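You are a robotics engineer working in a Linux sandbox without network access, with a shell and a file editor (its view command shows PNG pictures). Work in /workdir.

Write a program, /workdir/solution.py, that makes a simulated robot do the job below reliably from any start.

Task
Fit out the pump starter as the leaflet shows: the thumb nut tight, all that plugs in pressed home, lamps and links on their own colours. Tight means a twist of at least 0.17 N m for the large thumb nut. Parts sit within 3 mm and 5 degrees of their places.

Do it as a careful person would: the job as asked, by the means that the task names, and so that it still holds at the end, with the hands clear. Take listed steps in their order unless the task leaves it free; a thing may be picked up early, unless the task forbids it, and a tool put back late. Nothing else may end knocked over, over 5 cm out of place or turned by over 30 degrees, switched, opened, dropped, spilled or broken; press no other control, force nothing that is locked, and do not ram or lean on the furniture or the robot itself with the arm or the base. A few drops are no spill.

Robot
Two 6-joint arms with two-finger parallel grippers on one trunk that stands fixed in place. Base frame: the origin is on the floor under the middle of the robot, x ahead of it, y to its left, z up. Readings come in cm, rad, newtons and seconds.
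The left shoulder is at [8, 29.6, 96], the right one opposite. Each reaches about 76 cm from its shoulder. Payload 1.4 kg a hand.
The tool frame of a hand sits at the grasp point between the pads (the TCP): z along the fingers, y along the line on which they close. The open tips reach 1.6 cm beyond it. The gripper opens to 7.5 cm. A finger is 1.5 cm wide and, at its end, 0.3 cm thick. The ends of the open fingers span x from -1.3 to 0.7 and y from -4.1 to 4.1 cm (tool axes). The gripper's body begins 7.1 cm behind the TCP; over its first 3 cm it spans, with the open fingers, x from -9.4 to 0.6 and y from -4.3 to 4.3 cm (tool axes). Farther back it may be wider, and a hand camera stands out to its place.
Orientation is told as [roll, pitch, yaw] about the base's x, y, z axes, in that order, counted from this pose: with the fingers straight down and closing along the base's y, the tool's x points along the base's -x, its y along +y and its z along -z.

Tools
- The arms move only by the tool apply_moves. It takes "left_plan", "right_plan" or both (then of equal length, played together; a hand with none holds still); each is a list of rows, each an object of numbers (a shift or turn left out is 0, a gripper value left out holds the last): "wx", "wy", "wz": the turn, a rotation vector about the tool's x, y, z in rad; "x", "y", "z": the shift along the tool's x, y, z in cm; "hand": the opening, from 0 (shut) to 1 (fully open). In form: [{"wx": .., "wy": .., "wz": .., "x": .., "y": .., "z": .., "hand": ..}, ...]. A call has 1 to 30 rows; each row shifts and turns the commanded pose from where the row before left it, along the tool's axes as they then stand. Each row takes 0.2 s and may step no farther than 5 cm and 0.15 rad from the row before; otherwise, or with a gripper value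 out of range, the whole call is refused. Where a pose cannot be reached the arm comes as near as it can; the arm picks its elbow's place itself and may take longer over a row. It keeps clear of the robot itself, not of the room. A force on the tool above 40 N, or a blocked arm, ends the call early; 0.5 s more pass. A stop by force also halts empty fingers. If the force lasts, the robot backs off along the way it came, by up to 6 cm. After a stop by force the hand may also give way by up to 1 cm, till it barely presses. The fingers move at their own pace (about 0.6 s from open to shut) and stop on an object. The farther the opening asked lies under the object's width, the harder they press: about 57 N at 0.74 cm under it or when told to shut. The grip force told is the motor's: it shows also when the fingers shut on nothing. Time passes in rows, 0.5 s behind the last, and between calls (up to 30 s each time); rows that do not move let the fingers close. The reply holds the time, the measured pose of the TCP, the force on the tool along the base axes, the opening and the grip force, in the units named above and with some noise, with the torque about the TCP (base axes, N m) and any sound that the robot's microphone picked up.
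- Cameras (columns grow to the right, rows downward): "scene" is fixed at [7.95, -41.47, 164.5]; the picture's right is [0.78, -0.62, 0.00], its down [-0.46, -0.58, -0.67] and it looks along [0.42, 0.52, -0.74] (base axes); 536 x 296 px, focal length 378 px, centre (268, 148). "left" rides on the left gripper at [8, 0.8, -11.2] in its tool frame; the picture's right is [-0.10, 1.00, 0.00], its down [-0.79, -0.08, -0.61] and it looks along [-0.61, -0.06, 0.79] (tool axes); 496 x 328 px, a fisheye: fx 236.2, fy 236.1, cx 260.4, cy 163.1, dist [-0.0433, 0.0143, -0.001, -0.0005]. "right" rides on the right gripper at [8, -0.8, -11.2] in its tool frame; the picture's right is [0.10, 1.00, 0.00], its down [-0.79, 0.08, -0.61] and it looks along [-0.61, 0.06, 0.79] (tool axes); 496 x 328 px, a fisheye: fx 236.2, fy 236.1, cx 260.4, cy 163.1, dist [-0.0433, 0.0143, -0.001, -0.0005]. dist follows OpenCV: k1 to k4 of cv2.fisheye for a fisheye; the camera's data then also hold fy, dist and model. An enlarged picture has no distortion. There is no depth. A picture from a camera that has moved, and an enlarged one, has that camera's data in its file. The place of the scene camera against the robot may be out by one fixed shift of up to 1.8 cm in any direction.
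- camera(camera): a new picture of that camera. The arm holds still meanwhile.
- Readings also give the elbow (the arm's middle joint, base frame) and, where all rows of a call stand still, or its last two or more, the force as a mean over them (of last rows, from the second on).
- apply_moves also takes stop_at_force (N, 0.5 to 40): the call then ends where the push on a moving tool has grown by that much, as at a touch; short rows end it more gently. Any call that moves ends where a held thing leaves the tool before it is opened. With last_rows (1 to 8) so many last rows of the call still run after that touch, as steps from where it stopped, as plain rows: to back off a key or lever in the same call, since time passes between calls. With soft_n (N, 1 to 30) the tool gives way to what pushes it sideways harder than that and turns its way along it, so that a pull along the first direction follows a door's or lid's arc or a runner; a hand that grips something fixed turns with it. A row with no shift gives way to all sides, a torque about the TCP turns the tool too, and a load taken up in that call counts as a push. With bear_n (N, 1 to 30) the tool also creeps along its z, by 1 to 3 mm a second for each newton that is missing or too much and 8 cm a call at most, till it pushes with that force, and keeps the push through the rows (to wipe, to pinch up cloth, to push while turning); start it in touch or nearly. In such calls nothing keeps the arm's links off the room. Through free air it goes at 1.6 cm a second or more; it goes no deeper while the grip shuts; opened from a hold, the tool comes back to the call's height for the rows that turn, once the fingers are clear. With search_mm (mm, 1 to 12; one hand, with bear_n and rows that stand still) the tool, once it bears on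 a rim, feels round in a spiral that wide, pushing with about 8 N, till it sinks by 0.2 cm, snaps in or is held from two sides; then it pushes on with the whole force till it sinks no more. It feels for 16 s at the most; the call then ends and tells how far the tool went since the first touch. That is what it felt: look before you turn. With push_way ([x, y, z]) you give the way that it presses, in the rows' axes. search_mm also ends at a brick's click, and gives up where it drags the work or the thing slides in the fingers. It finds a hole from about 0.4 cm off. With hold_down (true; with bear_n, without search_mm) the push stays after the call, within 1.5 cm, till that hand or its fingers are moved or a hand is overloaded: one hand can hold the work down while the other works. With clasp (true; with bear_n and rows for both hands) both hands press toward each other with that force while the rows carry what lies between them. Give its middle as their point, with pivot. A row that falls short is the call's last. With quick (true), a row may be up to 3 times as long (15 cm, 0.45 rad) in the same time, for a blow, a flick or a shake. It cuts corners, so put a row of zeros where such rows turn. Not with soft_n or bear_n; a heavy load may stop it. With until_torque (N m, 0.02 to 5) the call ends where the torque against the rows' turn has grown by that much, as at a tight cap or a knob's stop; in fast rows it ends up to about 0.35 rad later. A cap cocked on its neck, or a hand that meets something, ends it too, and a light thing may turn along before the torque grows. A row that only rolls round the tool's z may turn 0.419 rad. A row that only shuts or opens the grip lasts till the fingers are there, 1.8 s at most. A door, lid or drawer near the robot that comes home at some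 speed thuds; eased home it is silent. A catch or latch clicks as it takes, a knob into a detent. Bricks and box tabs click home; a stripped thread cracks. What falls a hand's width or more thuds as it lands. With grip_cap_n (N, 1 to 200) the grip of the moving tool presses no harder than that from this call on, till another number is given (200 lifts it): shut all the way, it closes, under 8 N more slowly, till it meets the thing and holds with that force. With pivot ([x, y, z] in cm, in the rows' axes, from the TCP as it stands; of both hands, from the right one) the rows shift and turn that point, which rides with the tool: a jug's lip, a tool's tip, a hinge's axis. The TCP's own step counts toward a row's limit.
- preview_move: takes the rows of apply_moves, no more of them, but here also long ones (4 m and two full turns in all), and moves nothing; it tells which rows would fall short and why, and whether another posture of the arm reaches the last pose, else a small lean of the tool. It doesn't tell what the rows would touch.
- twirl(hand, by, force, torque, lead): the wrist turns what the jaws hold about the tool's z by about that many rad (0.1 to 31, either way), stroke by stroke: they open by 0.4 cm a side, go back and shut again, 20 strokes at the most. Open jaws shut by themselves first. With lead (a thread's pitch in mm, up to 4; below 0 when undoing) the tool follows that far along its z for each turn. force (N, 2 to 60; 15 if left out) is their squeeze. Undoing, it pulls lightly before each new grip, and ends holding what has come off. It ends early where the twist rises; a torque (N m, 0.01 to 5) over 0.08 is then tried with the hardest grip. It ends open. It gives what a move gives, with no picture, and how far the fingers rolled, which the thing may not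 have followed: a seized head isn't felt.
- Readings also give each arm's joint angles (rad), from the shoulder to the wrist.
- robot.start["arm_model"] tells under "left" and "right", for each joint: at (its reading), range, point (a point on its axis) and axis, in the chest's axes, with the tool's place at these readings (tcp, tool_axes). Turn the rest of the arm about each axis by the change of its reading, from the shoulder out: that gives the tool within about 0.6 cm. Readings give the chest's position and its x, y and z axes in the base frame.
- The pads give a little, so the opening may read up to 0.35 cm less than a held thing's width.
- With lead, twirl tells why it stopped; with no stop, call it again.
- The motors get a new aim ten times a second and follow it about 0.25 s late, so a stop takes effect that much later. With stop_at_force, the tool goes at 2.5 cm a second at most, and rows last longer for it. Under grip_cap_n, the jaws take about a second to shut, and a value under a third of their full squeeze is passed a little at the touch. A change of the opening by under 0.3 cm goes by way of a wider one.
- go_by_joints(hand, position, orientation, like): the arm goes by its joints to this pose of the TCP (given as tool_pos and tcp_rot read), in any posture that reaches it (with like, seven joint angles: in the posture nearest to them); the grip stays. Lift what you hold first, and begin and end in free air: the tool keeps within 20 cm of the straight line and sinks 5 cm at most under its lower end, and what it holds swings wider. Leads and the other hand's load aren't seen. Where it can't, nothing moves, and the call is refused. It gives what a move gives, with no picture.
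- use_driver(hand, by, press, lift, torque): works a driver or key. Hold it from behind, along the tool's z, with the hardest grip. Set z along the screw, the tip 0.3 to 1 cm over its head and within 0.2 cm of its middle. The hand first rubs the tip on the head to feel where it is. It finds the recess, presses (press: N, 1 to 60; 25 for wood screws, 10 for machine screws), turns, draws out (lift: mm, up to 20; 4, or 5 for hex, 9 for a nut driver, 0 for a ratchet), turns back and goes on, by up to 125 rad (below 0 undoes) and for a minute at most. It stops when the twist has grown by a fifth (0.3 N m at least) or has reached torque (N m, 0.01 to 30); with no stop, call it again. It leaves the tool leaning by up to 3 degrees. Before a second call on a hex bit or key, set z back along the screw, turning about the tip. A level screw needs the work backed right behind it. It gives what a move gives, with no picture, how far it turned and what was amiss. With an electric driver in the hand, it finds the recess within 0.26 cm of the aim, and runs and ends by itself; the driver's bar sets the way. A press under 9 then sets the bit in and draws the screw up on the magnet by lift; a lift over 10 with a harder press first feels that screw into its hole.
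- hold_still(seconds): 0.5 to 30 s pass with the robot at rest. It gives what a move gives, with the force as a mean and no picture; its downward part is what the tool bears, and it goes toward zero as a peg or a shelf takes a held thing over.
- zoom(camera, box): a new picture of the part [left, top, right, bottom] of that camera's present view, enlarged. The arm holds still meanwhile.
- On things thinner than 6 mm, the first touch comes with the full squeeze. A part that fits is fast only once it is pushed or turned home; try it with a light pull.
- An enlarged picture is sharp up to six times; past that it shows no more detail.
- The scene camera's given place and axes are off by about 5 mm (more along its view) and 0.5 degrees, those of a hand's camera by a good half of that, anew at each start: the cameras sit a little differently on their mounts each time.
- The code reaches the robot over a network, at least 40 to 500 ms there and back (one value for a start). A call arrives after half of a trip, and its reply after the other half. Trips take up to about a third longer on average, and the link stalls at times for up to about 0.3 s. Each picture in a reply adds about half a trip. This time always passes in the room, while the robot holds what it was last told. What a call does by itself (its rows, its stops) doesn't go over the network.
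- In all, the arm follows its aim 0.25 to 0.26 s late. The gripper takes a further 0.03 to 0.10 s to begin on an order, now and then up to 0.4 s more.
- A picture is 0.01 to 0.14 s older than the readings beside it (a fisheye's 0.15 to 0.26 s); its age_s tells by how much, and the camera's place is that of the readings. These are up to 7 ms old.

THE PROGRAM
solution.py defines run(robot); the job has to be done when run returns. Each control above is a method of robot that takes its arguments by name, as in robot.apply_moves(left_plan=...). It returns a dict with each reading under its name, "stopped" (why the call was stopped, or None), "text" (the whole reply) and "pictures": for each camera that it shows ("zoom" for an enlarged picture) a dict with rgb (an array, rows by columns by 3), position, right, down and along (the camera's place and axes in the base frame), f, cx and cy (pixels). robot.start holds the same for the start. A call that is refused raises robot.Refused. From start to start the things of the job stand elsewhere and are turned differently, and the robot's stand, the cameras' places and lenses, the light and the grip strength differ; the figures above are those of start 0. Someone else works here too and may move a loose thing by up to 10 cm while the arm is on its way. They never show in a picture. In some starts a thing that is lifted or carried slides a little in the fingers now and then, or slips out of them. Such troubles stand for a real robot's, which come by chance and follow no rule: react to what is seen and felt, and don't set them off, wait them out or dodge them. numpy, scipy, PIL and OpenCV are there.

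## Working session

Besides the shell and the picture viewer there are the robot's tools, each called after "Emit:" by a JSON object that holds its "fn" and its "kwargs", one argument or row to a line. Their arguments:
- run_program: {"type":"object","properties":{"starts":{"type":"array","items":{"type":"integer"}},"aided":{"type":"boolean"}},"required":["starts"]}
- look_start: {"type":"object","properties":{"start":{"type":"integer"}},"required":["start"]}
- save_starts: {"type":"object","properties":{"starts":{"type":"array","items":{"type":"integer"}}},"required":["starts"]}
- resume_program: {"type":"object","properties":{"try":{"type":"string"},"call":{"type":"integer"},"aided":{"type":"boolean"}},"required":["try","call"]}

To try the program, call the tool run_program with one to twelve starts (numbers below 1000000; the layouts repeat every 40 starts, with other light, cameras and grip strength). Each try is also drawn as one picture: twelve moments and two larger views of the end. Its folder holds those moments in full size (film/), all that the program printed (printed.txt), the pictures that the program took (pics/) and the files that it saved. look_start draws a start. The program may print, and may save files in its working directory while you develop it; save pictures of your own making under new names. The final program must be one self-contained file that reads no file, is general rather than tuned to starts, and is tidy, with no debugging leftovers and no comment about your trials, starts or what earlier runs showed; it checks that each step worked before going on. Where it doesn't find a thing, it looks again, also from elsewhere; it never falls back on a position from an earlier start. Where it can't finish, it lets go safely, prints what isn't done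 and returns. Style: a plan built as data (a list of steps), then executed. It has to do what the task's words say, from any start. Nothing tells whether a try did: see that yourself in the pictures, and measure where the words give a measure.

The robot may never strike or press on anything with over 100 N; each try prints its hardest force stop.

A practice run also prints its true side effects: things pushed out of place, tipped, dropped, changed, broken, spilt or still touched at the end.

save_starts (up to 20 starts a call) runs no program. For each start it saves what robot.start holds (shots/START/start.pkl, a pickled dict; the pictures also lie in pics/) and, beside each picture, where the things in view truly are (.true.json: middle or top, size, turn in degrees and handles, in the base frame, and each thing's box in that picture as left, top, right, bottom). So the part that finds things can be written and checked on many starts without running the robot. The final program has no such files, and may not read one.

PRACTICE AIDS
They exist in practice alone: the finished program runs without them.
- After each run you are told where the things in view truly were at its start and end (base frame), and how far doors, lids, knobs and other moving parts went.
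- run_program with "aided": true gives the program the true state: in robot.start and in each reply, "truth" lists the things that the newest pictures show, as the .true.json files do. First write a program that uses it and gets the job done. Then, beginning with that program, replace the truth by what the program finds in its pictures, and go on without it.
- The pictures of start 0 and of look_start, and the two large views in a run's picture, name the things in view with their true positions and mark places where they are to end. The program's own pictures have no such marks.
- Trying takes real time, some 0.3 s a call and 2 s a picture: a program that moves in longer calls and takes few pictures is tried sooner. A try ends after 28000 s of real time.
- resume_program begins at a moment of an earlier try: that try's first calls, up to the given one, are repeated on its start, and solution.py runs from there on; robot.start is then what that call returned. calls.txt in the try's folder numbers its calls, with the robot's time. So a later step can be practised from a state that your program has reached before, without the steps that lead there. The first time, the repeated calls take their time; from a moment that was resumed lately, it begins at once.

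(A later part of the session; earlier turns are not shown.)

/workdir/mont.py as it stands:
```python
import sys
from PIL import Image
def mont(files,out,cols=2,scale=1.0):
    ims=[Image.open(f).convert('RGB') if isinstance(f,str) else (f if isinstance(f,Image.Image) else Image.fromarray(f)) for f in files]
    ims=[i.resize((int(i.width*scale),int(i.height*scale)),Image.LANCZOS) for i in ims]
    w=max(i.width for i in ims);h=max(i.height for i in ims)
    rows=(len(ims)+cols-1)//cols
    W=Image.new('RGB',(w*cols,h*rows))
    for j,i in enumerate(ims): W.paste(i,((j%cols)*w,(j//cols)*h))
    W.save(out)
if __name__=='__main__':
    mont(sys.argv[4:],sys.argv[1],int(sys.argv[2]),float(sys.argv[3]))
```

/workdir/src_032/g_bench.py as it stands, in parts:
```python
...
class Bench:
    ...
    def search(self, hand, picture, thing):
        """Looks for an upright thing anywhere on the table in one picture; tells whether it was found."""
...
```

```bash
cd /workdir && cat > t39.py <<'EOF'
import re,glob,collections
tot=collections.Counter(); blk=collections.Counter()
rows=[]
for d in sorted(glob.glob('runs/03[567]_*')):
    L=open(d+'/lines.txt').read().split('\n')
    last=None
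    for i,l in enumerate(L):
        m=re.match(r'\[(\d+) .*?\] press ([\d.]+) \[\s*([-\d.]+)\s+([-\d.]+)\s+([-\d.]+)',l)
        if m:
            n=int(m[1]); f=float(m[2]); h=float(m[5])
            prev=[x for x in L[max(0,i-4):i] if x.startswith('[%d '%n)]
            st=[x for x in prev if 'STOPPED' in x]
            snap=any('snap' in x for x in prev)
            tot[f]+=1
            if st:
                r=re.search(r'row (\d+)',st[0])[1]
                rows.append((d[-3:],n,f,h,r,'blocked' in st[0],snap))
print(tot)
by=collections.defaultdict(list)
for r in rows: by[r[0]].append(r[1:])
for k,v in by.items(): print(k,len(v),[(n,int(f),round(h,1),r)+(('snap',) if s else ()) for n,f,h,r,b,s in v][:9])
EOF
python t39.py; cat src/e_arm.py | sed -n 1,100p
```

```text
Counter({2.0: 392, 4.0: 289, 8.0: 287, 12.0: 282, 16.0: 179, 1.5: 124, 3.0: 118, 5.0: 99, 20.0: 74, 25.0: 25, 7.5: 20, 30.0: 16, 10.0: 6})
320 9 [(882, 12, 0.9, '7'), (901, 12, 0.9, '7'), (928, 12, 0.4, '4'), (929, 16, 0.3, '13'), (930, 20, -0.1, '16', 'snap'), (984, 12, 0.4, '4'), (985, 16, 0.3, '13'), (986, 20, -0.1, '17', 'snap'), (1048, 20, -0.1, '3', 'snap')]
321 4 [(798, 12, 0.4, '4'), (799, 16, -0.1, '14', 'snap'), (851, 12, 0.4, '7'), (852, 16, -0.1, '16', 'snap')]
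322 10 [(140, 10, 0.0, '6'), (807, 12, 0.5, '4'), (808, 16, 0.4, '14'), (809, 20, -0.0, '17', 'snap'), (875, 12, 0.5, '7'), (876, 16, 0.4, '16'), (877, 20, -0.0, '16', 'snap'), (1050, 16, -0.1, '3', 'snap'), (1162, 12, 0.3, '4')]
323 8 [(800, 12, 0.3, '4'), (801, 16, 0.3, '14'), (802, 20, -0.1, '17', 'snap'), (859, 12, 0.4, '4'), (860, 16, 0.3, '13'), (861, 20, 0.2, '17'), (862, 25, -0.1, '21', 'snap'), (921, 20, -0.1, '3', 'snap')]
324 5 [(760, 12, 0.4, '4'), (761, 16, 0.0, '13'), (762, 20, -0.1, '16', 'snap'), (813, 12, 0.4, '7'), (814, 16, -0.1, '16', 'snap')]
325 9 [(797, 12, 0.3, '4'), (798, 16, 0.2, '13'), (799, 20, -0.1, '17', 'snap'), (850, 12, 0.4, '4'), (851, 16, 0.3, '14'), (852, 20, -0.1, '17', 'snap'), (915, 25, 0.7, '3'), (916, 30, -0.3, '17', 'snap'), (1081, 12, -0.0, '4', 'snap')]
326 10 [(844, 16, -0.1, '4', 'snap'), (900, 12, 0.4, '4'), (901, 16, 0.3, '14'), (902, 20, -0.1, '17', 'snap'), (963, 20, -0.1, '3', 'snap'), (1094, 20, 0.8, '3'), (1151, 20, 0.6, '3'), (1152, 25, -0.3, '17', 'snap'), (1205, 12, 0.1, '4')]
327 8 [(737, 12, 0.4, '4'), (738, 16, 0.3, '13'), (739, 20, -0.1, '16', 'snap'), (794, 12, 0.4, '4'), (795, 16, 0.3, '14'), (796, 20, -0.1, '17', 'snap'), (858, 20, -0.1, '3', 'snap'), (1093, 12, -0.1, '4', 'snap')]
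328 9 [(753, 12, 0.5, '4'), (754, 16, 0.4, '13'), (755, 20, 0.3, '16'), (756, 25, -0.1, '20', 'snap'), (820, 12, 0.4, '7'), (821, 16, 0.3, '15'), (822, 20, 0.3, '18'), (823, 25, -0.0, '22', 'snap'), (873, 20, -0.1, '3', 'snap')]
329 7 [(756, 12, 0.5, '4'), (757, 16, 0.3, '13'), (758, 20, -0.1, '16', 'snap'), (807, 12, 0.4, '4'), (808, 16, 0.3, '13'), (809, 20, -0.0, '17', 'snap'), (1019, 12, -0.1, '4', 'snap')]
330 15 [(748, 12, 0.9, '4'), (771, 12, 0.9, '4'), (796, 12, 0.3, '4'), (797, 16, 0.3, '13'), (798, 20, 0.2, '16'), (799, 25, -0.2, '20', 'snap'), (852, 12, 0.4, '4'), (853, 16, 0.3, '14'), (854, 20, 0.1, '17')]
331 11 [(791, 12, 0.8, '4'), (812, 12, 0.6, '4'), (813, 16, -0.1, '13', 'snap'), (865, 12, 0.9, '7'), (890, 12, 0.9, '7'), (919, 12, 0.5, '7'), (920, 16, 0.4, '15'), (921, 20, -0.0, '19', 'snap'), (988, 20, -0.1, '3', 'snap')]
332 12 [(817, 12, 0.8, '4'), (844, 12, 0.5, '4'), (845, 16, 0.4, '12'), (846, 20, 0.3, '16'), (847, 25, -0.1, '19', 'snap'), (917, 12, 0.5, '4'), (918, 16, 0.4, '12'), (919, 20, 0.3, '16'), (920, 25, -0.0, '20', 'snap')]
333 6 [(760, 12, 0.5, '4'), (761, 16, 0.3, '14'), (762, 20, -0.1, '17', 'snap'), (818, 12, 0.4, '7'), (819, 16, -0.0, '14', 'snap'), (990, 16, -0.1, '4', 'snap')]
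334 9 [(736, 12, 0.3, '4'), (737, 16, -0.1, '14', 'snap'), (791, 12, 0.6, '4'), (792, 16, 0.3, '14'), (793, 20, -0.0, '17', 'snap'), (1023, 16, -0.1, '4', 'snap'), (1073, 12, -0.0, '4', 'snap'), (1236, 16, 1.2, '3'), (1271, 16, -0.1, '3', 'snap')]
335 7 [(821, 12, 0.4, '4'), (822, 16, 0.3, '13'), (823, 20, -0.1, '16', 'snap'), (877, 12, 0.4, '4'), (878, 16, 0.1, '13'), (879, 20, -0.1, '17', 'snap'), (927, 16, -0.1, '3', 'snap')]
336 6 [(807, 12, 0.4, '4'), (808, 16, -0.1, '13', 'snap'), (861, 12, 0.4, '4'), (862, 16, 0.1, '14'), (863, 20, -0.0, '17', 'snap'), (1095, 12, -0.1, '4', 'snap')]
337 12 [(830, 12, 0.8, '4'), (831, 16, 0.3, '13'), (832, 20, -0.2, '16', 'snap'), (896, 12, 0.4, '4'), (897, 16, 0.3, '13'), (898, 20, 0.2, '17'), (899, 25, 0.1, '21'), (900, 30, -0.3, '25', 'snap'), (1126, 12, -0.0, '4', 'snap')]
338 9 [(695, 12, 0.4, '7'), (696, 16, 0.3, '16'), (697, 20, -0.1, '16', 'snap'), (750, 12, 0.4, '4'), (751, 16, 0.3, '14'), (752, 20, -0.1, '17', 'snap'), (815, 20, -0.1, '3', 'snap'), (874, 20, -0.1, '3', 'snap'), (1069, 12, -0.1, '4', 'snap')]
339 7 [(814, 12, 0.3, '4'), (815, 16, -0.1, '14', 'snap'), (929, 12, 0.4, '7'), (930, 16, 0.3, '16'), (931, 20, -0.2, '19', 'snap'), (1094, 16, -0.2, '3', 'snap'), (1142, 12, -0.1, '4', 'snap')]
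340 7 [(1120, 12, 0.4, '4'), (1121, 16, 0.3, '14'), (1122, 20, -0.1, '17', 'snap'), (1190, 12, 0.9, '4'), (1210, 12, 0.4, '4'), (1211, 16, -0.1, '14', 'snap'), (1510, 16, -0.0, '3', 'snap')]
341 38 [(833, 12, 1.0, '4'), (853, 12, 1.0, '4'), (885, 12, 0.1, '4'), (886, 16, -0.0, '14'), (887, 20, -0.0, '18'), (888, 25, -0.1, '22'), (889, 30, 0.1, '24'), (898, 8, 0.2, '4'), (899, 12, 0.2, '11')]
342 7 [(809, 16, -0.1, '4', 'snap'), (863, 16, -0.1, '4', 'snap'), (921, 25, 0.5, '3'), (922, 30, -0.2, '17', 'snap'), (1088, 20, 0.7, '3'), (1089, 25, -0.1, '18', 'snap'), (1445, 30, 0.6, '3')]
343 6 [(890, 12, 0.4, '4'), (891, 16, -0.1, '13', 'snap'), (942, 12, 0.4, '4'), (943, 16, 0.3, '14'), (944, 20, -0.1, '17', 'snap'), (1191, 12, -0.1, '4', 'snap')]
# ---------------------------------------------------------------- the arms

def read_pose(reply, side):
    return pose(Rotation.from_euler("xyz", reply[side + "_tcp_rot"]).as_matrix() @ FINGERS_DOWN,
                reply[side + "_tool_pos"])


def camera_pose(data):
    return pose(square_axes([data["right"], data["down"], data["along"]]), data["position"])


class Arm:
    """The joints of one arm in closed form: a swivel, three parallel hinges, a wrist hinge and a roll."""
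    STIFFNESS = np.array([8000, 8000, 8000, 1000, 1000, 1000])
    LEAST_REACH = 0.4

    def __init__(self, start, side):
        model = start["arm_model"][side]
        chest = pose(square_axes(start["chest axes"]), start["chest position"])
        joints = [k for k, (low, high) in enumerate(model["range"]) if high > low]
        self.ranges = np.array(model["range"])[joints]
        points = carry(chest, model["point"])[joints]
        axes = unit(np.array(model["axis"])[joints] @ chest[:3, :3].T)
        tool = chest @ pose(square_axes(model["tool_axes"]), model["tcp"])
        wrist = points[5] + axes[5] * ((points[4] - points[5]) @ axes[5])
        self.wrist = carry(inv(tool), wrist)
        self.base = np.r_[points[0, :2], points[1, 2]]
        self.lengths = norm(np.diff([self.base, *points[1:4], wrist], axis=0), axis=1)
        angles, own_axes = self.chain(tool[None])[:2]
        self.reference, self.signs = angles[0], np.sign(dot(own_axes[0], axes))
        self.readings = np.array(model["at"])[joints]

    def chain(self, tools):
        """For a stack of tool poses: the joints' angles, axes and points, and the reach left over."""
        offset, upper, lower, link = self.lengths
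        across, along = tools[:, :3, 0], tools[:, :3, 2]
        wrist = tools[:, :3, :3] @ self.wrist + tools[:, :3, 3]
        out = unit((wrist - self.base) * [1, 1, 0])
        normal = np.cross(UP, out)
        last = unit(along - dot(along, normal)[:, None] * normal)
        shoulder, hinge, hinge_axis = self.base + offset * out, wrist - link * last, np.cross(normal, last)
        span = norm(hinge - shoulder, axis=1)
        rise = np.arctan2((hinge - shoulder)[:, 2], dot(hinge - shoulder, out))
        bends = [np.arccos(np.clip((a * a + span ** 2 - b * b) / (2 * a * span), -1, 1))
                 for a, b in ((upper, lower), (lower, upper))]
        elbow = shoulder + upper * (np.cos(rise + bends[0])[:, None] * out + np.sin(rise + bends[0])[:, None] * UP)
        angles = [np.arctan2(out[:, 1], out[:, 0]), -rise - bends[0], bends[0] + bends[1],
                  rise - bends[1] - np.arctan2(last[:, 2], dot(last, out)),
                  np.arctan2(-dot(along, normal), dot(along, last)),
                  np.arctan2(dot(np.cross(hinge_axis, across), along), dot(hinge_axis, across))]
        axes = [UP + 0 * out, normal, normal, normal, hinge_axis, along]
        points = [self.base + 0 * out, shoulder, elbow, hinge, wrist, wrist]
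        return np.stack(angles, 1), np.stack(axes, 1), np.stack(points, 1), upper + lower - span

    def slack(self, tools):
        """How much reach (cm) and how much turn of the most strained joint (rad) each pose leaves."""
        angles, _, _, reach = self.chain(tools)
        readings = self.readings + self.signs * wrap(angles - self.reference)
        return reach, np.minimum(readings - self.ranges[:, 0], self.ranges[:, 1] - readings).min(1)

    def drawn_in(self, tools):
        """The tool poses, each brought nearer to the shoulder if it would stretch the arm out straight."""
        _, _, points, reach = self.chain(tools)
        inward = unit(points[:, 1] - points[:, 3]) * np.maximum(self.LEAST_REACH - reach, 0)[:, None]
        return offset_by(tools, np.c_[inward, 0 * inward])

    def jacobians(self, tools):
        angles, axes, points, _ = self.chain(tools)
        return np.concatenate([np.cross(axes, tools[:, None, :3, 3] - points), axes], 2).transpose(0, 2, 1), angles

    def bent(self, tool, changes):
        """The tool's pose once each joint has turned on by so much."""
        _, axes, points, _ = self.chain(tool[None])
        for rotation, point in zip(turn(axes[0] * changes[:, None])[::-1], points[0, ::-1]):
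            tool = pose(rotation, point - rotation @ point) @ tool
        return tool

    def give(self, tool, point, force, torque=(0, 0, 0)):
        """How far each soft joint must be aimed ahead to push with a force (N) at a point, and a torque (N cm)."""
        wrench = np.r_[force, np.cross(point - tool[:3, 3], force) + torque]
        return self.jacobians(tool[None])[0][0].T @ wrench / self.STIFFNESS


class PoseErrors:
    """Learns from sightings where the tool truly is for each reading: a Gaussian process over the joints."""
    SMOOTH = np.diag([0.13] * 3 + [0.003] * 3) ** 2
    RECENT = np.diag([0.05] * 3 + [0.002] * 3) ** 2
    NOISE = np.diag([0.01] * 3 + [0.0005] * 3) ** 2

    def __init__(self, arm):
        self.arm, self.sightings = arm, []
        self.pivot = arm.base * [1, 0, 1] + 30 * AHEAD

    def features(self, tools):
        jacobians, angles = self.arm.jacobians(tools)
        rigid = np.zeros((len(tools), 6, 12))
        rigid[:, :3, :3] = 0.15 * tools[:, :3, :3]
        rigid[:, 3:, 3:6] = 0.003 * tools[:, :3, :3]
        rigid[:, :3, 6:9] = np.eye(3)
        rigid[:, :3, 9:] = np.cross(np.eye(3), tools[:, None, :3, 3] - self.pivot).transpose(0, 2, 1)
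```

```bash
cd /workdir/runs/037_start341 && python ../../mont.py ../../v/a.png 4 0.8 fit_0810_grip.jpg fit_0818_grip.jpg fit_0845_grip.jpg fit_0874_grip.jpg fit_0892_grip.jpg fit_0916_grip.jpg fit_0931_grip.jpg fit_0938_grip.jpg; W=150 ../../L 2>/dev/null; cd /workdir; W=130 ./L 37 341 'grip first fuse' | awk -F'[][]' '$2>=930 && $2<=1480' | head -60
```

```text
[931] grip first fuse carrier .55 116 False [-.21 .091 .029 -.001 -.015 .003]
[938] grip first fuse carrier .57 102 True [.521 .059 .262 -.007 -.001 -.001]
[954] grip first fuse carrier .61 105 False [.001 .012 .089 -.003 -.041 -.]
[961] grip first fuse carrier .62 108 False [-.186 .004 -.013 -.002 -.03 -.]
[974] grip first fuse carrier .77 44 False [.002 . -.001 . .001 -.]
[985] grip first fuse carrier .59 104 False [.018 .008 -.068 -.001 .005 -.001]
[996] grip first fuse carrier .73 41 False [.002 . .002 . . -.]
[1006] grip first fuse carrier .61 108 False [.013 .001 -.029 -. .005 -.001]
[1027] grip first fuse carrier .68 119 False [.008 . .001 . -. -.001]
[1041] grip first fuse carrier .62 109 False [.008 .001 .002 -. .001 -.]
[1051] grip first fuse carrier .65 114 False [-.001 . -.002 . -.001 -.]
[1068] grip first fuse carrier .63 110 False [.013 -.002 -.006 . .005 -.]
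[1083] grip first fuse carrier .8 44 False [-.001 . .001 . -. -.]
[1094] grip first fuse carrier .62 108 False [.002 .001 -.027 . .001 -.]
[1100] grip first fuse carrier .54 94 False [-.003 .001 .006 . -.001 .]
[1119] grip first fuse carrier .72 39 False [. -. .001 -. -. -.]
[1130] grip first fuse carrier .66 114 False [-.003 -.001 .005 . -.006 -.]
[1141] grip first fuse carrier .62 108 False [-.007 -.001 .007 . -.002 -.]
[1156] grip first fuse carrier .7 121 False [-.053 . .015 . -.021 -.]
[1170] grip first fuse carrier .73 44 False [-.002 . .003 -. -. -.]
[1179] grip first fuse carrier .61 106 False [.005 -.002 -.047 .001 -.005 -.001]
[1198] grip first fuse carrier .59 99 False [.011 . -.005 . .002 -.]
[1208] grip first fuse carrier .64 98 False [-.025 . .049 . -.026 -.]
[1221] grip first fuse carrier .54 79 False [.003 . -.008 . -. -.]
[1232] grip first fuse carrier .6 92 False [.002 . .007 . -.009 -.001]
[1247] grip first fuse carrier .57 81 False [.004 -. -.004 . . -.]
[1254] grip first fuse carrier .63 94 False [.01 -. .006 .001 -.005 -.001]
[1270] grip first fuse carrier .58 83 False [.005 -. -.004 . . .]
[1279] grip first fuse carrier .61 88 False [-.153 -.002 -.059 .001 -.029 -.]
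[1298] grip first fuse carrier .5 62 False [. -.001 -.016 . -. -.]
[1308] grip first fuse carrier .61 87 False [.021 .004 .097 .001 -.042 .]
[1322] grip first fuse carrier .62 91 True [-.289 -.012 .283 .038 .016 -.029]
[1337] grip first fuse carrier .76 133 False [.06 .003 -.086 .009 .008 -.009]
[1360] grip first fuse carrier .85 45 False [.002 -. -.003 . . -.]
[1369] grip first fuse carrier .74 45 False [-.053 -.001 -.064 . -. -.]
[1375] grip first fuse carrier .65 111 False [.025 .013 -.039 -.002 .005 -.003]
[1419] grip first fuse carrier .88 130 False [-.01 -.006 .031 .01 .001 -.015]
[1422] grip first fuse carrier .88 56 False [-.003 -. . . -. -.]
[1427] grip first fuse carrier .62 106 False [-.007 -.002 .013 .002 -.002 -.002]
[1444] grip first fuse carrier .78 130 False [-.002 .003 .007 -. .001 .]
[1451] grip first fuse carrier .73 122 False [-.002 .004 -.002 -. -. .]
[1471] grip first fuse carrier .74 37 False [. -. -.001 -. . .]
```

View /workdir/v/a.png

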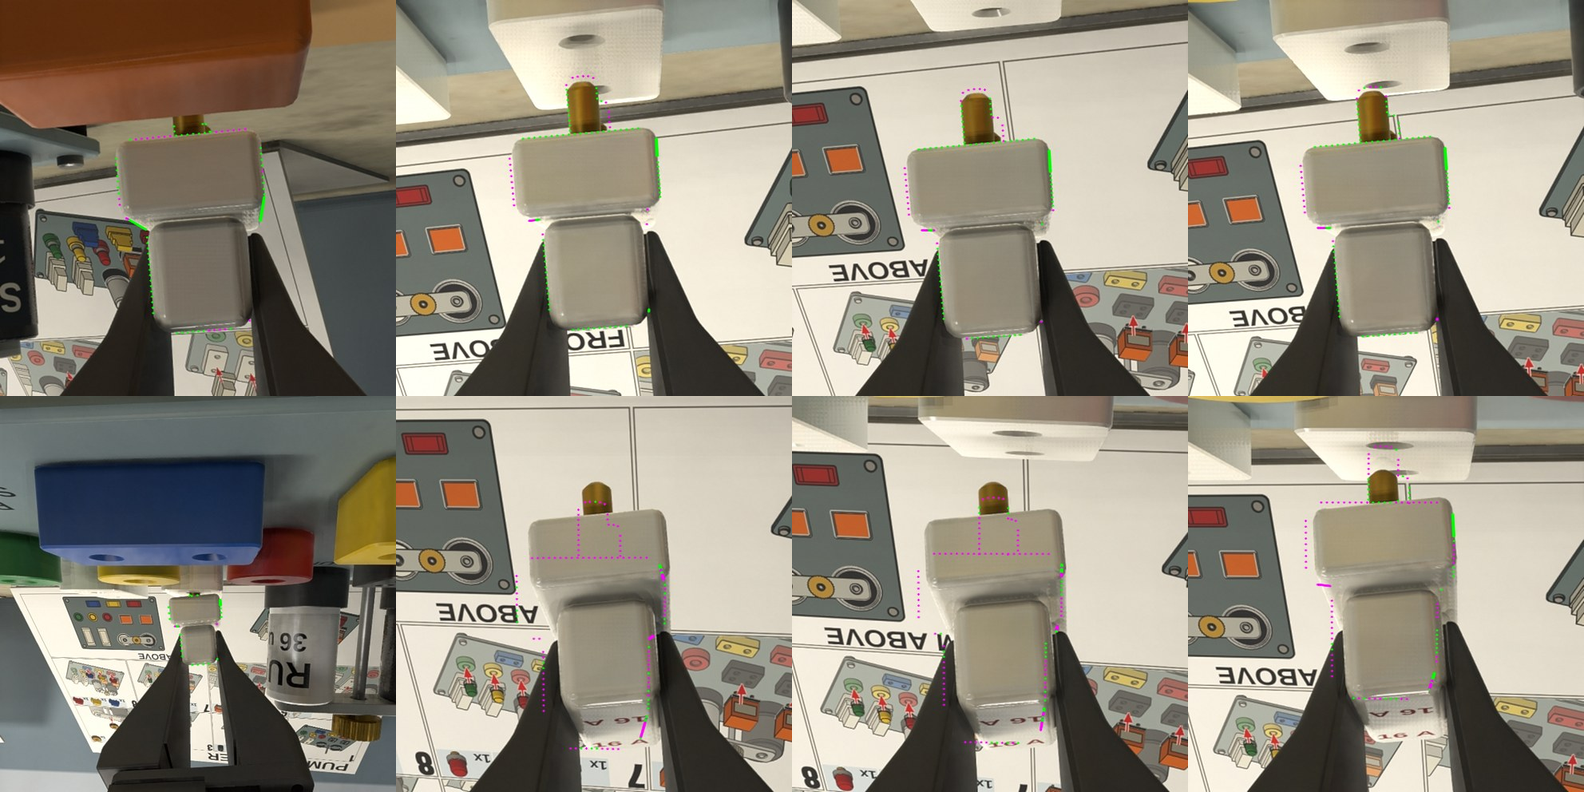

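```bash
cd /workdir && sed -n 95,282p src/d_vision.py; cat rl.py; cat t26.py | head -40
```

```text
def edge_points(piece, eye, pairs, fractions):
    """Points on the edges of a solid or a mark, and the way that leads outward across the line of sight."""
    starts, ends = piece.points[pairs[:, 0]], piece.points[pairs[:, 1]]
    points = starts + fractions[:, None] * (ends - starts)
    outward = unit(np.cross(ends - starts, points - eye))
    outward *= np.sign((outward * (points - piece.points.mean(0))).sum(1) + 1e-9)[:, None]
    return points + getattr(piece, "bevel", 0.0) * outward, outward


def body_edges(body, eye, spacing, around=(), in_view=None):
    """Samples of the body's edges that show from the eye, `spacing` rad apart, all in the body's frame."""
    found = [np.zeros((0, 9))]
    for piece in list(body.solids) + list(body.marks):
        solid, middle = isinstance(piece, Solid), piece.points.mean(0)
        if solid:
            pairs = piece.outline(eye) if piece.outlined else []
        else:
            index = np.arange(len(piece.points))
            pairs = np.stack([index, np.roll(index, -1)], 1) if unit(eye - middle) @ piece.facing > 0.15 else []
        if len(pairs):
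            index, fractions = spread(*piece.points[pairs.T], spacing * norm(middle - eye))
            labels = np.tile([piece.colour, id(piece) if solid else 0], (len(index), 1))
            glossy = piece.glossy[pairs[index]].all(1) if solid else np.zeros(len(index))
            found.append(np.c_[np.hstack(edge_points(piece, eye, pairs[index], fractions)), labels, glossy])
    rows = np.concatenate(found)
    if in_view is not None:
        rows = rows[in_view(rows[:, :3])]
    points, outward, colours, owners = rows[:, :3], rows[:, 3:6], rows[:, 6].astype(int), rows[:, 7].astype(np.int64)
    own = [(body, np.eye(4))]
    distance, rays = norm(points - eye, axis=1), unit(points - eye)
    keep = first_hits(own, eye, rays, -0.03, owners)[0] > distance - 0.12
    keep &= first_hits(around, eye, rays, 0.06)[0] > distance - 0.6
    behind = first_hits(own + list(around), eye, unit(points + 0.08 * outward - eye), 0.0, owners)[1]
    keep &= (behind != colours) | (colours < 0) | (owners == 0)
    return Edges(points[keep], outward[keep], colours[keep], rows[keep, 8] > 0)


def visible_edges(picture, body, cam_body, others, spacing=7.0):
    def in_view(points):
        seen = carry(cam_body, points)
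        return picture.shows(picture.pixels(seen), 4) & (seen[:, 2] > 2)

    body_cam = inv(cam_body)
    around = [(other, body_cam @ frame) for other, frame in others]
    edges = body_edges(body, body_cam[:3, 3], spacing / picture.f, around, in_view)
    return edges._replace(colours=np.where(edges.glossy, SHINY, edges.colours))


def project_edges(picture, edges, cam_body):
    points = carry(cam_body, edges.points)
    pixels = picture.pixels(points)
    outward = edges.outward @ cam_body[:3, :3].T
    return points, pixels, unit(outward[:, :2])


def find_edges(picture, pixels, normals, colours, stride, reach=6):
    """Looks across each predicted edge; returns the distance to the real one in pixels, and a weight."""
    steps = np.arange(-reach - 2, reach + 3) * stride
    lines = pixels[:, None] + steps[None, :, None] * normals[:, None]
    inside = np.full(lines.shape[:2], 0.5, np.float32)
    for colour in np.unique(colours[colours >= 0]):
        inside[colours == colour] = sample(picture.material(colour, 0.5 * stride), lines[colours == colour])
    inside[~picture.shows(lines, 0)] = np.nan
    drop = np.nan_to_num(np.clip(inside[:, :-4] - inside[:, 4:], 0, 1))
    if stride > 1.5:
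        strength = np.nan_to_num(np.clip(inside[:, 1:-3] - inside[:, 3:-1], 0, 1))
        score = strength
    else:
        sideways = normals[:, None, ::-1] * [1.5, -1.5]
        shade = np.sqrt(sum(sample(picture.smooth, lines + k * sideways) for k in (-1, 0, 1)) / 3 + 10)
        strength = norm(shade[:, 3:-1] - shade[:, 1:-3], axis=2)
        score = strength / (strength + 0.6) * np.where(colours[:, None] < 0, 0.7, 0.25 + 0.75 * drop)
    peaks = (strength[:, 1:-1] >= strength[:, :-2]) & (strength[:, 1:-1] > strength[:, 2:])
    rating = score[:, 1:-1] * peaks * np.exp(-0.5 * (np.arange(1 - reach, reach) / (0.6 * reach)) ** 2)
    best, rows = rating.argmax(1) + 1, np.arange(len(pixels))
    before, here, after = (strength[rows, best + k] for k in (-1, 0, 1))
    fine = np.clip(0.5 * (before - after) / np.minimum(before - 2 * here + after, -1e-6), -0.5, 0.5)
    return (best - reach + fine) * stride, score[rows, best] * peaks[rows, best - 1]


def pixel_slopes(picture, edges, cam_body):
    """How a small nudge of the body, in its own frame, moves each edge along its normal in the picture."""
    points, _, normals = project_edges(picture, edges, cam_body)
    slope = np.c_[normals, -(normals * points[:, :2]).sum(1) / points[:, 2]] * picture.f / points[:, 2:]
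    slope = slope @ cam_body[:3, :3]
    return np.c_[slope, np.cross(edges.points, slope)]


def colour_along(picture, pixels, colours, blur=0.0):
    """The probability of each sample's own material; the last axis of pixels but one runs over the samples."""
    result = np.ones(pixels.shape[:-1], np.float32)
    for colour in np.unique(colours[colours >= 0]):
        result[:, colours == colour] = sample(picture.material(colour, blur), pixels[:, colours == colour])
    return result


Fit = namedtuple("Fit", "pose quality count doubt")
COARSE, FINE = (8, 4, 2, 1, 1), (3, 1, 1)


def fit_pose(picture, body, guess, doubt, others=(), strides=COARSE, start=None):
    """Refines the body's pose in the camera frame; `doubt` is the guess's covariance in the body's frame."""
    current, prior = guess if start is None else start, inv(doubt)
    for stride in strides:
        edges = visible_edges(picture, body, current, others)
        if not len(edges.points):
            return Fit(guess, 0.0, 0, doubt)
        _, pixels, normals = project_edges(picture, edges, current)
        slopes = pixel_slopes(picture, edges, current)
        misses, weights = find_edges(picture, pixels, normals, edges.colours, stride)
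        step, strayed = np.zeros(6), six_of(inv(guess) @ current)
        for scale in np.array([3, 2, 1.4, 1, 0.8, 0.8]) * stride:
            trust = weights / (1 + ((misses - slopes @ step) / scale) ** 2) ** 2 / (1.5 * stride) ** 2
            information = slopes.T @ (slopes * trust[:, None]) + prior
            step = np.linalg.solve(information, slopes.T @ (trust * misses) - prior @ strayed)
        current = current @ nudge(step)
    tinted = colour_along(picture, (pixels - 3 * normals)[None], edges.colours)[0] >= picture.least_tint
    agree = (np.abs(misses - slopes @ step) < 1.8) & (weights > 0.1) & tinted
    backing = np.mean([*tinted[edges.colours >= 0], True, False])
    return Fit(current, min(agree.mean(), 0.35 + 1.5 * backing), int(agree.sum()), inv(information))


def distinct(items, count, same):
    """The first so many of the items that are not the same as an earlier one."""
    kept = []
    for item in items:
        if len(kept) < count and not any(same(item, other) for other in kept):
            kept.append(item)
    return kept


def scatter_fit(picture, body, guess, doubt, others):
    """Tries thousands of poses spread as the doubt allows, and refines those whose edges match best."""
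    edges = visible_edges(picture, body, guess, others)
    if len(edges.points) < 6:
        return Fit(guess, 0.0, 0, doubt)
    edges = Edges(*(field[::len(field) // 90 + 1] for field in edges))
    _, _, normals = project_edges(picture, edges, guess)
    directions = np.round(np.arctan2(normals[:, 1], normals[:, 0]) * Picture.WAYS / math.pi).astype(int) % Picture.WAYS
    root, random = np.linalg.cholesky(doubt), np.random.default_rng(0)
    chosen = np.zeros((1, 6))
    for width, reach in ((1.3, 6), (0.4, 4), (0.15, 2)):
        draws = np.repeat(chosen, 4000 // len(chosen), 0)
        draws += width * random.standard_normal(draws.shape)
        frames = guess @ offset_by(np.tile(np.eye(4), (len(draws), 1, 1)), draws @ root.T)
        pixels = pixels_of(picture, frames, edges.points)
        match = np.empty(pixels.shape[:2], np.float32)
        for way in np.unique(directions):
            match[:, directions == way] = sample(picture.edge_map(way, reach), pixels[:, directions == way])
        match *= 0.4 + 0.6 * colour_along(picture, pixels - (reach + 1) * np.float32(normals), edges.colours, 1.5)
        order = np.argsort(0.004 * (draws ** 2).sum(1) - match.mean(1))[:200]
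        best = distinct(order, 20, lambda one, other: np.abs(pixels[one] - pixels[other]).max() <= 1.5 * reach)
        chosen = draws[best]
    fits = [fit_pose(picture, body, guess, doubt, others, (1, 1), start) for start in frames[best[:3]]]
    return max(fits, key=lambda fit: fit.quality)


def fit_surely(picture, body, guess, doubt, others, strides=COARSE):
    """The plain fit if that is good, else the better of it and a scattered search."""
    fit = fit_pose(picture, body, guess, doubt, others, strides)
    if fit.quality > 0.78:
        return fit
    other = scatter_fit(picture, body, guess, doubt, others)
    return other if other.quality > fit.quality + 0.02 else fit


def fit_warily(picture, body, guess, doubt, wider, others, strides=COARSE):
    """Fits under ever wider doubts, a wider fit counting only if clearly better; also tells whether one did.

    `wider` lists each further doubt with the quality that makes it needless and the gain that it must bring.
    """
    best = first = fit_surely(picture, body, guess, doubt, others, strides)
    for more, enough, gain in wider:
        if best.quality < enough:
            fit = fit_surely(picture, body, guess, doubt + more, others)
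            if fit.quality > max(best.quality + gain, 0.55) and fit.count > max(best.count, 17):
                best = fit
    return best, best is not first


def covered(picture, scene, margin):
    """A map of the pixels that the bodies, given in the camera frame, take up."""
    grid = np.stack(np.meshgrid(*(np.arange(1.5, size, 4) for size in picture.size)), -1)
    rays = unit(np.dstack([(grid - picture.centre) / picture.f, np.ones(grid.shape[:2])]))
    hit = np.isfinite(first_hits(scene, np.zeros(3), rays.reshape(-1, 3), margin)[0])
    return cv2.resize(hit.reshape(grid.shape[:2]).astype(np.float32), tuple(picture.size.tolist()))


from V import *
def zooms(run,start):
    """call number -> picture data"""
    d=f'runs/{run:03d}_start{start}'; log=pickle.load(open(d+'/log.pkl','rb'))
    calls=[k for k,l in enumerate(log) if l[0]=='zoom']; files=sorted(glob.glob(d+'/pics/*_zoom.png'),key=lambda f:int(f.split('/')[-1].split('_')[0]))
    return dict(zip(calls,files)),log
class Fake: Refused=KeyError
def state(run,start,n):
    import glob
    p=f'runs/{run:03d}_start{start}/state_{n:04d}.pkl'; r=Fake(); st=pickle.load(open(p,'rb'))
    f=restore(r,p); return f
from t2 import *
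import sys
import V; V.ECHO=True
def prep(run,s,n):
    f,h,pc=scene(run,s,n); f.shunned=[]
    st=pickle.load(open(sorted(glob.glob(f'runs/{run:03d}_start{s}/state_*.pkl'))[0],'rb')); f.table_votes=st['votes'].astype(np.float32); f.ground=f.level+f.strange_heights()
    for k,x in f.hands.items(): x.arm=type('A',(),{'base':np.array([6,30 if k=='left' else -30,96.])}); x.errors=type('E',(),{'sightings':[1]})
    h.look_at=lambda *a: pc
    return f,h,pc
def lying(x,y,z,yaw): return upright(x,y,z,yaw)@pose(turn([0,1.5708,0]))
ims=[]
def case(run,s,n,name,guess):
    f,h,pc=prep(run,s,n); t=f.things[name]; guess=t.pose if guess is None else guess; f.lose(t); t0=time.time(); print('---',s,n)
    b=f.identify(h,t,guess); print(round(time.time()-t0,1),'s')
    ims.append(cv2.resize(overlay(pc,[(t.body,inv(h.camera)@b.pose)],f.surroundings(h,t)),(300,300)))
if __name__=='__main__':
    _L=LOG
    def LOG(*a):
        if a[0]!='astray' or len(sys.argv)>1: _L(*a)
    V.LOG=LOG
    case(25,139,884,'thumb nut',lying(42.1,10.1,74.8,0))
    case(29,117,61,'run capacitor',lying(66,19.8,75.7,1.6))
    case(29,117,79,'run capacitor',lying(66.6,19.9,75.7,1.6))
    case(29,117,89,'run capacitor',lying(65.2,18.6,75.7,1.6))
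    case(29,117,105,'run capacitor',lying(66.8,20.1,75.7,1.6))
    case(29,117,107,'run capacitor',upright(73.5,38.6,74))
    case(29,117,63,'run capacitor',lying(76.7,-1.2,76.1,1.6))
    case(29,29,385,'thumb nut',upright(57,2.5,76.1)); case(29,29,395,'thumb nut',upright(57.5,3.2,75.3)); case(29,142,776,'strap rest',upright(49.4,.9,75.1,.5))
    sheet(ims,4)
```

```bash
cd /workdir && grep -n "folds\|Spin\|spins(" src/*.py | cut -c1-175; grep -n "def best_stances" -A28 src/h_plan.py; sed -n 240,335p src/h_plan.py
```

```text
src/c_kit.py:15:Spin = namedtuple("Spin", "angle wider cost", defaults=[0.0, 0.0])
src/c_kit.py:20:    folds, astray, is_base, home = 1, False, True, False
src/c_kit.py:27:        return self.folds == ROUND
src/c_kit.py:40:    It looks the same in `folds` turns about its own axis.
src/c_kit.py:44:    def __init__(self, name, body, seat, travel, pinches, folds, holder=None, local=None):
src/c_kit.py:46:        self.seat, self.travel, self.pinches, self.folds = seat, travel, pinches, folds
src/c_kit.py:47:        self.set_down = self.take_up = spins(folds if self.is_round else 1)
src/c_kit.py:53:def spins(count):
src/c_kit.py:54:    return [Spin(2 * math.pi * k / count) for k in range(count)]
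src/c_kit.py:101:    strap.take_up = [Spin(skew, 2.2 / math.cos(skew) - 2.2 + 1.5 * abs(math.tan(skew)), (skew / (30 * DEG)) ** 2)
src/g_bench.py:116:        part.astray, part.set_down = True, spins(part.folds)
src/g_bench.py:265:        best = improved(best, [tried(best.pose @ flip) for flip in half_turns(part)[:1 if part.folds > 1 else 3]], 0.03)
src/i_job.py:465:        turned = abs(math.remainder(math.atan2(error[1, 0], error[0, 0]), 2 * math.pi / part.folds))
192:def best_stances(hand, terrain, stop, turns, grasps, margin, wanted=True):
193-    """For each wanted grasp of a part at this stop: the cost of the best stance, and which spin gives it."""
194-    angles, wider, costs = np.transpose(turns)
195-    level_enough = wider[:, None] * np.abs(grasps.tools[:, 2, 1]) < 0.08
196-    spin, grasp = np.nonzero(level_enough & wanted)
197-    costs = np.where(level_enough & wanted, costs[:, None], np.inf)
198-    if len(spin):
199-        tools = stop.place @ np.array([upright(0, 0, 0, angle) for angle in angles])[spin] @ grasps.tools[grasp]
200-        shares = np.linspace(1, 0, 4 if wider.any() else 2)
201-        openings = [grasps.widths[grasp] + share * (1.0 + wider[spin]) for share in shares]
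202-        costs[spin, grasp] += stance_costs(hand, terrain, tools, openings, stop.lift + 2, margin)
203-    costs = swept(costs, stop.sweep) + stop.onward
204-    return costs.min(0), costs.argmin(0)
205-
206-
207-Stroke = namedtuple("Stroke", "cost hand grasp places")
208-
209-
210-def best_stroke(hand, terrain, seat, grasps):
211-    """The easiest way to turn a round part clockwise in its seat, by a quarter turn if there is room for that."""
212-    places = seat @ np.array(yaws(36))
213-    tools = (places[:, None] @ grasps.tools).reshape(-1, 4, 4)
214-    costs = stance_costs(hand, terrain, tools, [np.tile(grasps.widths + 1.8, 36)], 2.0, 1.0)
215-    costs = costs.reshape(36, -1) + grasps.costs
216-    strokes = []
217-    for length in (10, 7, 4):
218-        total = swept(costs, length) + 0.5 * (10 - length)
219-        first, best = np.unravel_index(total.argmin(), total.shape)
220-        strokes.append(Stroke(total.min(), hand, grasps.tools[best], places[first - np.arange(length)]))
    """
    tools = upright(*-lag * unit(shift)) @ np.array([tool for spot in spots for tool in fingertip_poses(hand, spot)])
    shut = [np.zeros(len(tools))]
    costs = np.max([stance_costs(hand, beside, upright(*share * shift) @ tools, shut, 1, 0.3)
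                    for share in (0, 0.5, 1)], 0)
    costs += stance_costs(hand, before, raised(tools, 0.7), shut, 1, 0.3)
    return Slide(costs.min(), hand, tools[costs.argmin()], shift)


Move = namedtuple("Move", "cost hand stance swivel width opening")


class Route:
    """Finds the grasps that take a part to one of its goals, if need be by way of places where it is taken anew."""
    EASY, REGRASP, MOST_CHANGES = 4.0, 1.5, 3

    def __init__(self, part, hands, terrain, goals, stopovers=(), spare=False):
        self.part, self.hands, self.terrain, self.stopovers = part, list(hands), terrain, stopovers
        self.grasps, self.stops = grasps_of(part, spare), goals
        self.margin, self.changes = 0.1 if spare else 1.0, 0

    def stances(self, stop, turns, wanted):
        """Costs and spins, with a row for each hand and a column for each grasp."""
        wanted = np.broadcast_to(wanted, (len(self.hands), len(self.grasps.costs)))
        found = [best_stances(hand, self.terrain, stop, turns, self.grasps, self.margin, row)
                 for hand, row in zip(self.hands, wanted)]
        return [np.array(field) for field in zip(*found)]

    def onward(self, wanted=True):
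        return self.grasps.costs + np.min([self.stances(stop, self.part.set_down, wanted)[0] for stop in self.stops], 0)

    def cost_from(self, frame, onward):
        """The least cost of taking the part from this pose, given each hand's and grasp's onward cost."""
        return (self.stances(Stop(frame, 1.0), self.part.take_up, np.isfinite(onward))[0] + onward).min()

    def deepen(self):
        """Allows for one more change of grasp; tells whether it did."""
        if self.changes == self.MOST_CHANGES or not self.stopovers:
            return False
        onward = self.onward()
        stops = [stop._replace(onward=stop.onward + self.REGRASP + self.cost_from(stop.place, onward))
                 for stop in self.stopovers]
        self.stops = [stop for stop in self.stops if stop.is_goal] + [stop for stop in stops if stop.onward < np.inf]
        self.changes += 1
        return True

    def first_move(self, first, turns, dead_end=np.inf):
        """The best of the first stances toward the stops known so far, or toward none at the cost of a dead end."""
        total = first + np.minimum(self.onward(np.isfinite(first)), self.grasps.costs + dead_end)
        side, best = np.unravel_index(total.argmin(), total.shape)
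        spin, width = self.part.take_up[turns[side, best]], self.grasps.widths[best]
        swivel, opening = upright(0, 0, 0, spin.angle), width + 1.0 + spin.wider
        return Move(total.min(), self.hands[side], swivel @ self.grasps.tools[best], swivel, width, opening)

    def taking(self):
        """How to take the part: with room to spare if that can be had, else in any way that gets it out."""
        for self.margin, spare in ((1.0, False), (0.2, False), (0.1, True)):
            self.grasps, self.changes = grasps_of(self.part, spare), 0
            first, turns = self.stances(Stop(self.part.pose, 1.0), self.part.take_up, True)
            move = self.first_move(first, turns)
            while first.min() < np.inf and move.cost >= (np.inf if self.changes else self.EASY) and self.deepen():
                move = self.first_move(first, turns)
            if move.cost < np.inf:
                return move
        if first.min() == np.inf or not self.part.astray:
            raise Trouble("no grasp leads to its place")
        return self.first_move(first, turns, 100)

    def best_stop(self, stops):
        """The best of these stops for the part as it sits in the fingers, and its pose there; None if none will do."""
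        part = self.part
        found = [best_stances(part.holder, self.terrain, stop, part.set_down, present_grasp(part), 0) for stop in stops]
        stop, ((cost,), (spin,)) = min(zip(stops, found), key=lambda entry: entry[1][0][0])
        LOG("placing", stop.is_goal, cost, len(stops))  # DEV
        return (stop, stop.place @ upright(0, 0, 0, part.set_down[spin].angle)) if cost < np.inf else None

    def placing(self):
        """Where to put the held part: on toward its goal if possible, else anywhere safe."""
        found = self.best_stop(self.stops)
        while not found and self.deepen():
            found = self.best_stop(self.stops)
        return found or self.parking()

    def parking(self):
        """A safe place for the held part; that is best where it came from, unless it has pins to find their holes."""
        found = self.best_stop([Stop(self.part.last_rest, 0.0, 10 if self.part.is_plug else -5), *self.stopovers])
        if not found:
            raise Trouble("there is no place for it as it sits in the fingers")
        return found


def find_path(hand, terrain, target, probes, keep_level):
    """Tool poses to pass through on the way to the target, clear of everything and within reach."""
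    def detour(frame, lift, pull):
        return upright(*(pull * unit(hand.arm.base[:2] - frame[:2, 3])), lift) @ frame
```

```bash
cd /workdir && cat > t40.py <<'EOF'
import re,glob,collections,numpy as np
q=collections.defaultdict(list); seqs=[]
for d in sorted(glob.glob('runs/03[567]_*')):
    L=open(d+'/lines.txt').read().split('\n'); cur=[]; lastq=[]; name=None
    for l in L:
        m=re.match(r'\[(\d+) .*?\] grip (.*?) ([\d.]+) (\d+) (True|False)',l)
        if m:
            name=m[2].split()[-1]
            if int(m[4])>0: lastq.append(float(m[3]))
        m=re.match(r'\[(\d+) .*?\] at \[\s*(\S+)\s+(\S+)\s+(\S+).*(True|False)',l)
        if m:
            ok=m[5]=='True' or (name in('capacitor','strap') and float(m[4])<0.5) or name=='nut' and float(m[4])<.73
            q[name,ok].append(lastq[-2]); cur.append(round(lastq[-2],2))
            if ok:
                if len(cur)>2: seqs.append((d[-3:],m[1],name,cur))
                cur=[]
for k in sorted(q): print(k,len(q[k]),np.percentile(q[k],[0,10,50,90]).round(2))
for s in seqs: print(s)
EOF
python t40.py; sed -n 88,104p src/c_kit.py
```

```text
('capacitor', False) 1 [0.82 0.82 0.82 0.82]
('capacitor', True) 48 [0.64 0.72 0.79 0.88]
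('carrier', False) 31 [0.43 0.59 0.66 0.89]
('carrier', True) 48 [0.63 0.77 0.87 0.94]
('lamp', False) 4 [0.72 0.73 0.76 0.79]
('lamp', True) 72 [0.65 0.7  0.77 0.84]
('link', False) 12 [0.67 0.68 0.76 0.8 ]
('link', True) 72 [0.63 0.72 0.84 0.9 ]
('nut', False) 27 [0.77 0.79 0.84 0.87]
('nut', True) 24 [0.75 0.82 0.85 0.9 ]
('relay', False) 1 [0.93 0.93 0.93 0.93]
('relay', True) 48 [0.87 0.89 0.92 0.94]
('strap', False) 3 [0.86 0.87 0.89 0.9 ]
('strap', True) 21 [0.83 0.85 0.89 0.94]
('320', '528', 'nut', [0.8, 0.77, 0.75])
('320', '933', 'carrier', [0.78, 0.82, 0.82])
('322', '452', 'nut', [0.79, 0.77, 0.77])
('325', '441', 'nut', [0.86, 0.84, 0.84, 0.86, 0.86, 0.86])
('326', '1155', 'lamp', [0.74, 0.79, 0.77])
('330', '802', 'carrier', [0.87, 0.89, 0.81])
('331', '431', 'nut', [0.83, 0.83, 0.83])
('331', '924', 'carrier', [0.91, 0.94, 0.91])
('332', '497', 'nut', [0.87, 0.88, 0.85])
('334', '419', 'nut', [0.85, 0.84, 0.85])
('335', '481', 'nut', [0.84, 0.86, 0.88])
('336', '455', 'nut', [0.87, 0.87, 0.87])
('339', '486', 'nut', [0.79, 0.82, 0.84])
('340', '502', 'nut', [0.86, 0.83, 0.83, 0.85])
('341', '1471', 'carrier', [0.81, 0.75, 0.81, 0.43, 0.57, 0.62, 0.59, 0.61, 0.62, 0.63, 0.54, 0.66, 0.7, 0.61, 0.64, 0.6, 0.63, 0.61, 0.61, 0.76, 0.62, 0.73])
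('342', '438', 'nut', [0.94, 0.93, 0.94])
('342', '1581', 'link', [0.75, 0.67, 0.78, 0.8, 0.78, 0.76, 0.75, 0.74, 0.79])
('343', '514', 'nut', [0.84, 0.85, 0.87])
    face = [Mark(at_height(rim, STRAP_THICKNESS - 0.02), UP, WHITE)]
    face += [circle_mark(0, y, STRAP_THICKNESS, radius) for y, radius in ((-3.2, 0.55), (0, 0.43), (3.2, 0.55))]
    body = Body([block(0, 0, 2.2, 8.8, 0, STRAP_THICKNESS, SHINY, 0.065, 0.64)], face)
    body = joined(body, moved(Body([], face), pose(FINGERS_DOWN, STRAP_THICKNESS * UP)))
    # Leaned pads meet two opposite edges of the strap, and the upper pad has the lesser overlap.
    pinches = [Pinch((0, y, 0.3), turn([0, lean, 0]) @ AHEAD, 2.2 * math.cos(lean) + 0.6 * abs(math.sin(lean)),
                     [overlap + 1.1 * abs(math.sin(lean)) - 0.3 * math.cos(lean)], (lean / (25 * DEG)) ** 2 + risk)
               for lean in np.array([-25, -20, -15, -8, 0, 8, 15, 20, 25]) * DEG
               for overlap, risk in ((0.36, 1.6), (0.54, 0.2), (0.75, 0.0)) for y in (-0.45, 0.45)]
    pinches.append(Pinch((0, 0, STRAP_THICKNESS), AHEAD, 2.2, (0.06, 0.13, 0.2), 0.5))
    seat = upright(*STUD, PLATE_TOP + CAP_HEIGHT)
    strap = Part("strap", body, seat, STUD_TOP - seat[2, 3], pinches, 2, rest, upright(0, 0, 1.7))
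    # Met askew, the loose strap turns into line with the pads as they close.
    strap.take_up = [Spin(skew, 2.2 / math.cos(skew) - 2.2 + 1.5 * abs(math.tan(skew)), (skew / (30 * DEG)) ** 2)
                     for skew in np.arange(-60, 61, 10) * DEG]
    return strap
```

```bash
cd /workdir && W=130 ./L 37 342 'at \[|grip |lined|taking|regrip|STOP' | awk -F'[][]' '$2>=1380 && $2<=1590' | head -60; cd runs/037_start342; ls | grep -E "fit_1(4[0-9]|5[0-8])[0-9]_grip" | tr '\n' ' '
```

```text
[1385] grip red link .92 23 False [-. . . . -.001 -.]
[1385] at [-.362 .319 .809 -.006 -.013 .004] False
[1396] grip red link .8 57 False [-.058 -.001 .062 . -.004 -.002]
[1408] lined up [-.026 .041 -.045 .003 -.004 -.]
[1424] grip red link 1.0 25 False [. . . . -. -.]
[1424] at [-.247 .116 .755 .003 -.015 -.008] False
[1432] grip red link .78 61 False [-.009 -.01 .011 .002 .001 -.001]
[1436] lined up [-.064 .05 -.126 -.001 .006 .002]
[1445] STOPPED stopped in row 3 (left hand): the arm was blocked; the commanded pose is now the measured one
[1448] grip red link .88 22 False [. . .002 . -. .]
[1448] at [-.195 -.303 .734 -.012 -.02 .003] False
[1458] grip red link .76 73 False [-.005 .014 -.014 -. -.01 .001]
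[1470] lined up [-.041 .034 -.188 . .001 -.002]
[1480] grip red link .84 21 False [.002 -. .001 -. . -.]
[1480] at [-.379 .289 .84 .006 .012 -.002] False
[1488] grip red link .75 65 False [-.003 .001 -.006 -. -.001 .]
[1500] lined up [-.117 .023 -.194 .001 .004 .]
[1516] grip red link .88 22 False [.004 -. .001 -. . -.]
[1516] at [-.169 -.437 .727 -.007 -.007 .001] False
[1528] grip red link .74 51 False [.001 -.007 .013 . .009 -.001]
[1540] lined up [.201 -.104 .379 -.001 -.008 -.006]
[1557] grip red link .96 24 False [-.001 . -.001 . -.001 -.]
[1557] at [-.289 .424 .732 -.011 -.007 -.003] False
[1568] grip red link .79 63 False [-.014 .007 .014 -. -.005 .002]
[1572] lined up [-.024 -.042 -.115 . .004 -.002]
[1581] grip red link .85 11 False [.002 -. .001 -. . .]
[1581] at [.014 -.156 -.135 -.002 -.007 .001] True
fit_1424_grip.jpg fit_1432_grip.jpg fit_1448_grip.jpg fit_1458_grip.jpg fit_1480_grip.jpg fit_1488_grip.jpg fit_1516_grip.jpg fit_1528_grip.jpg fit_1557_grip.jpg fit_1568_grip.jpg fit_1581_grip.jpg 
```

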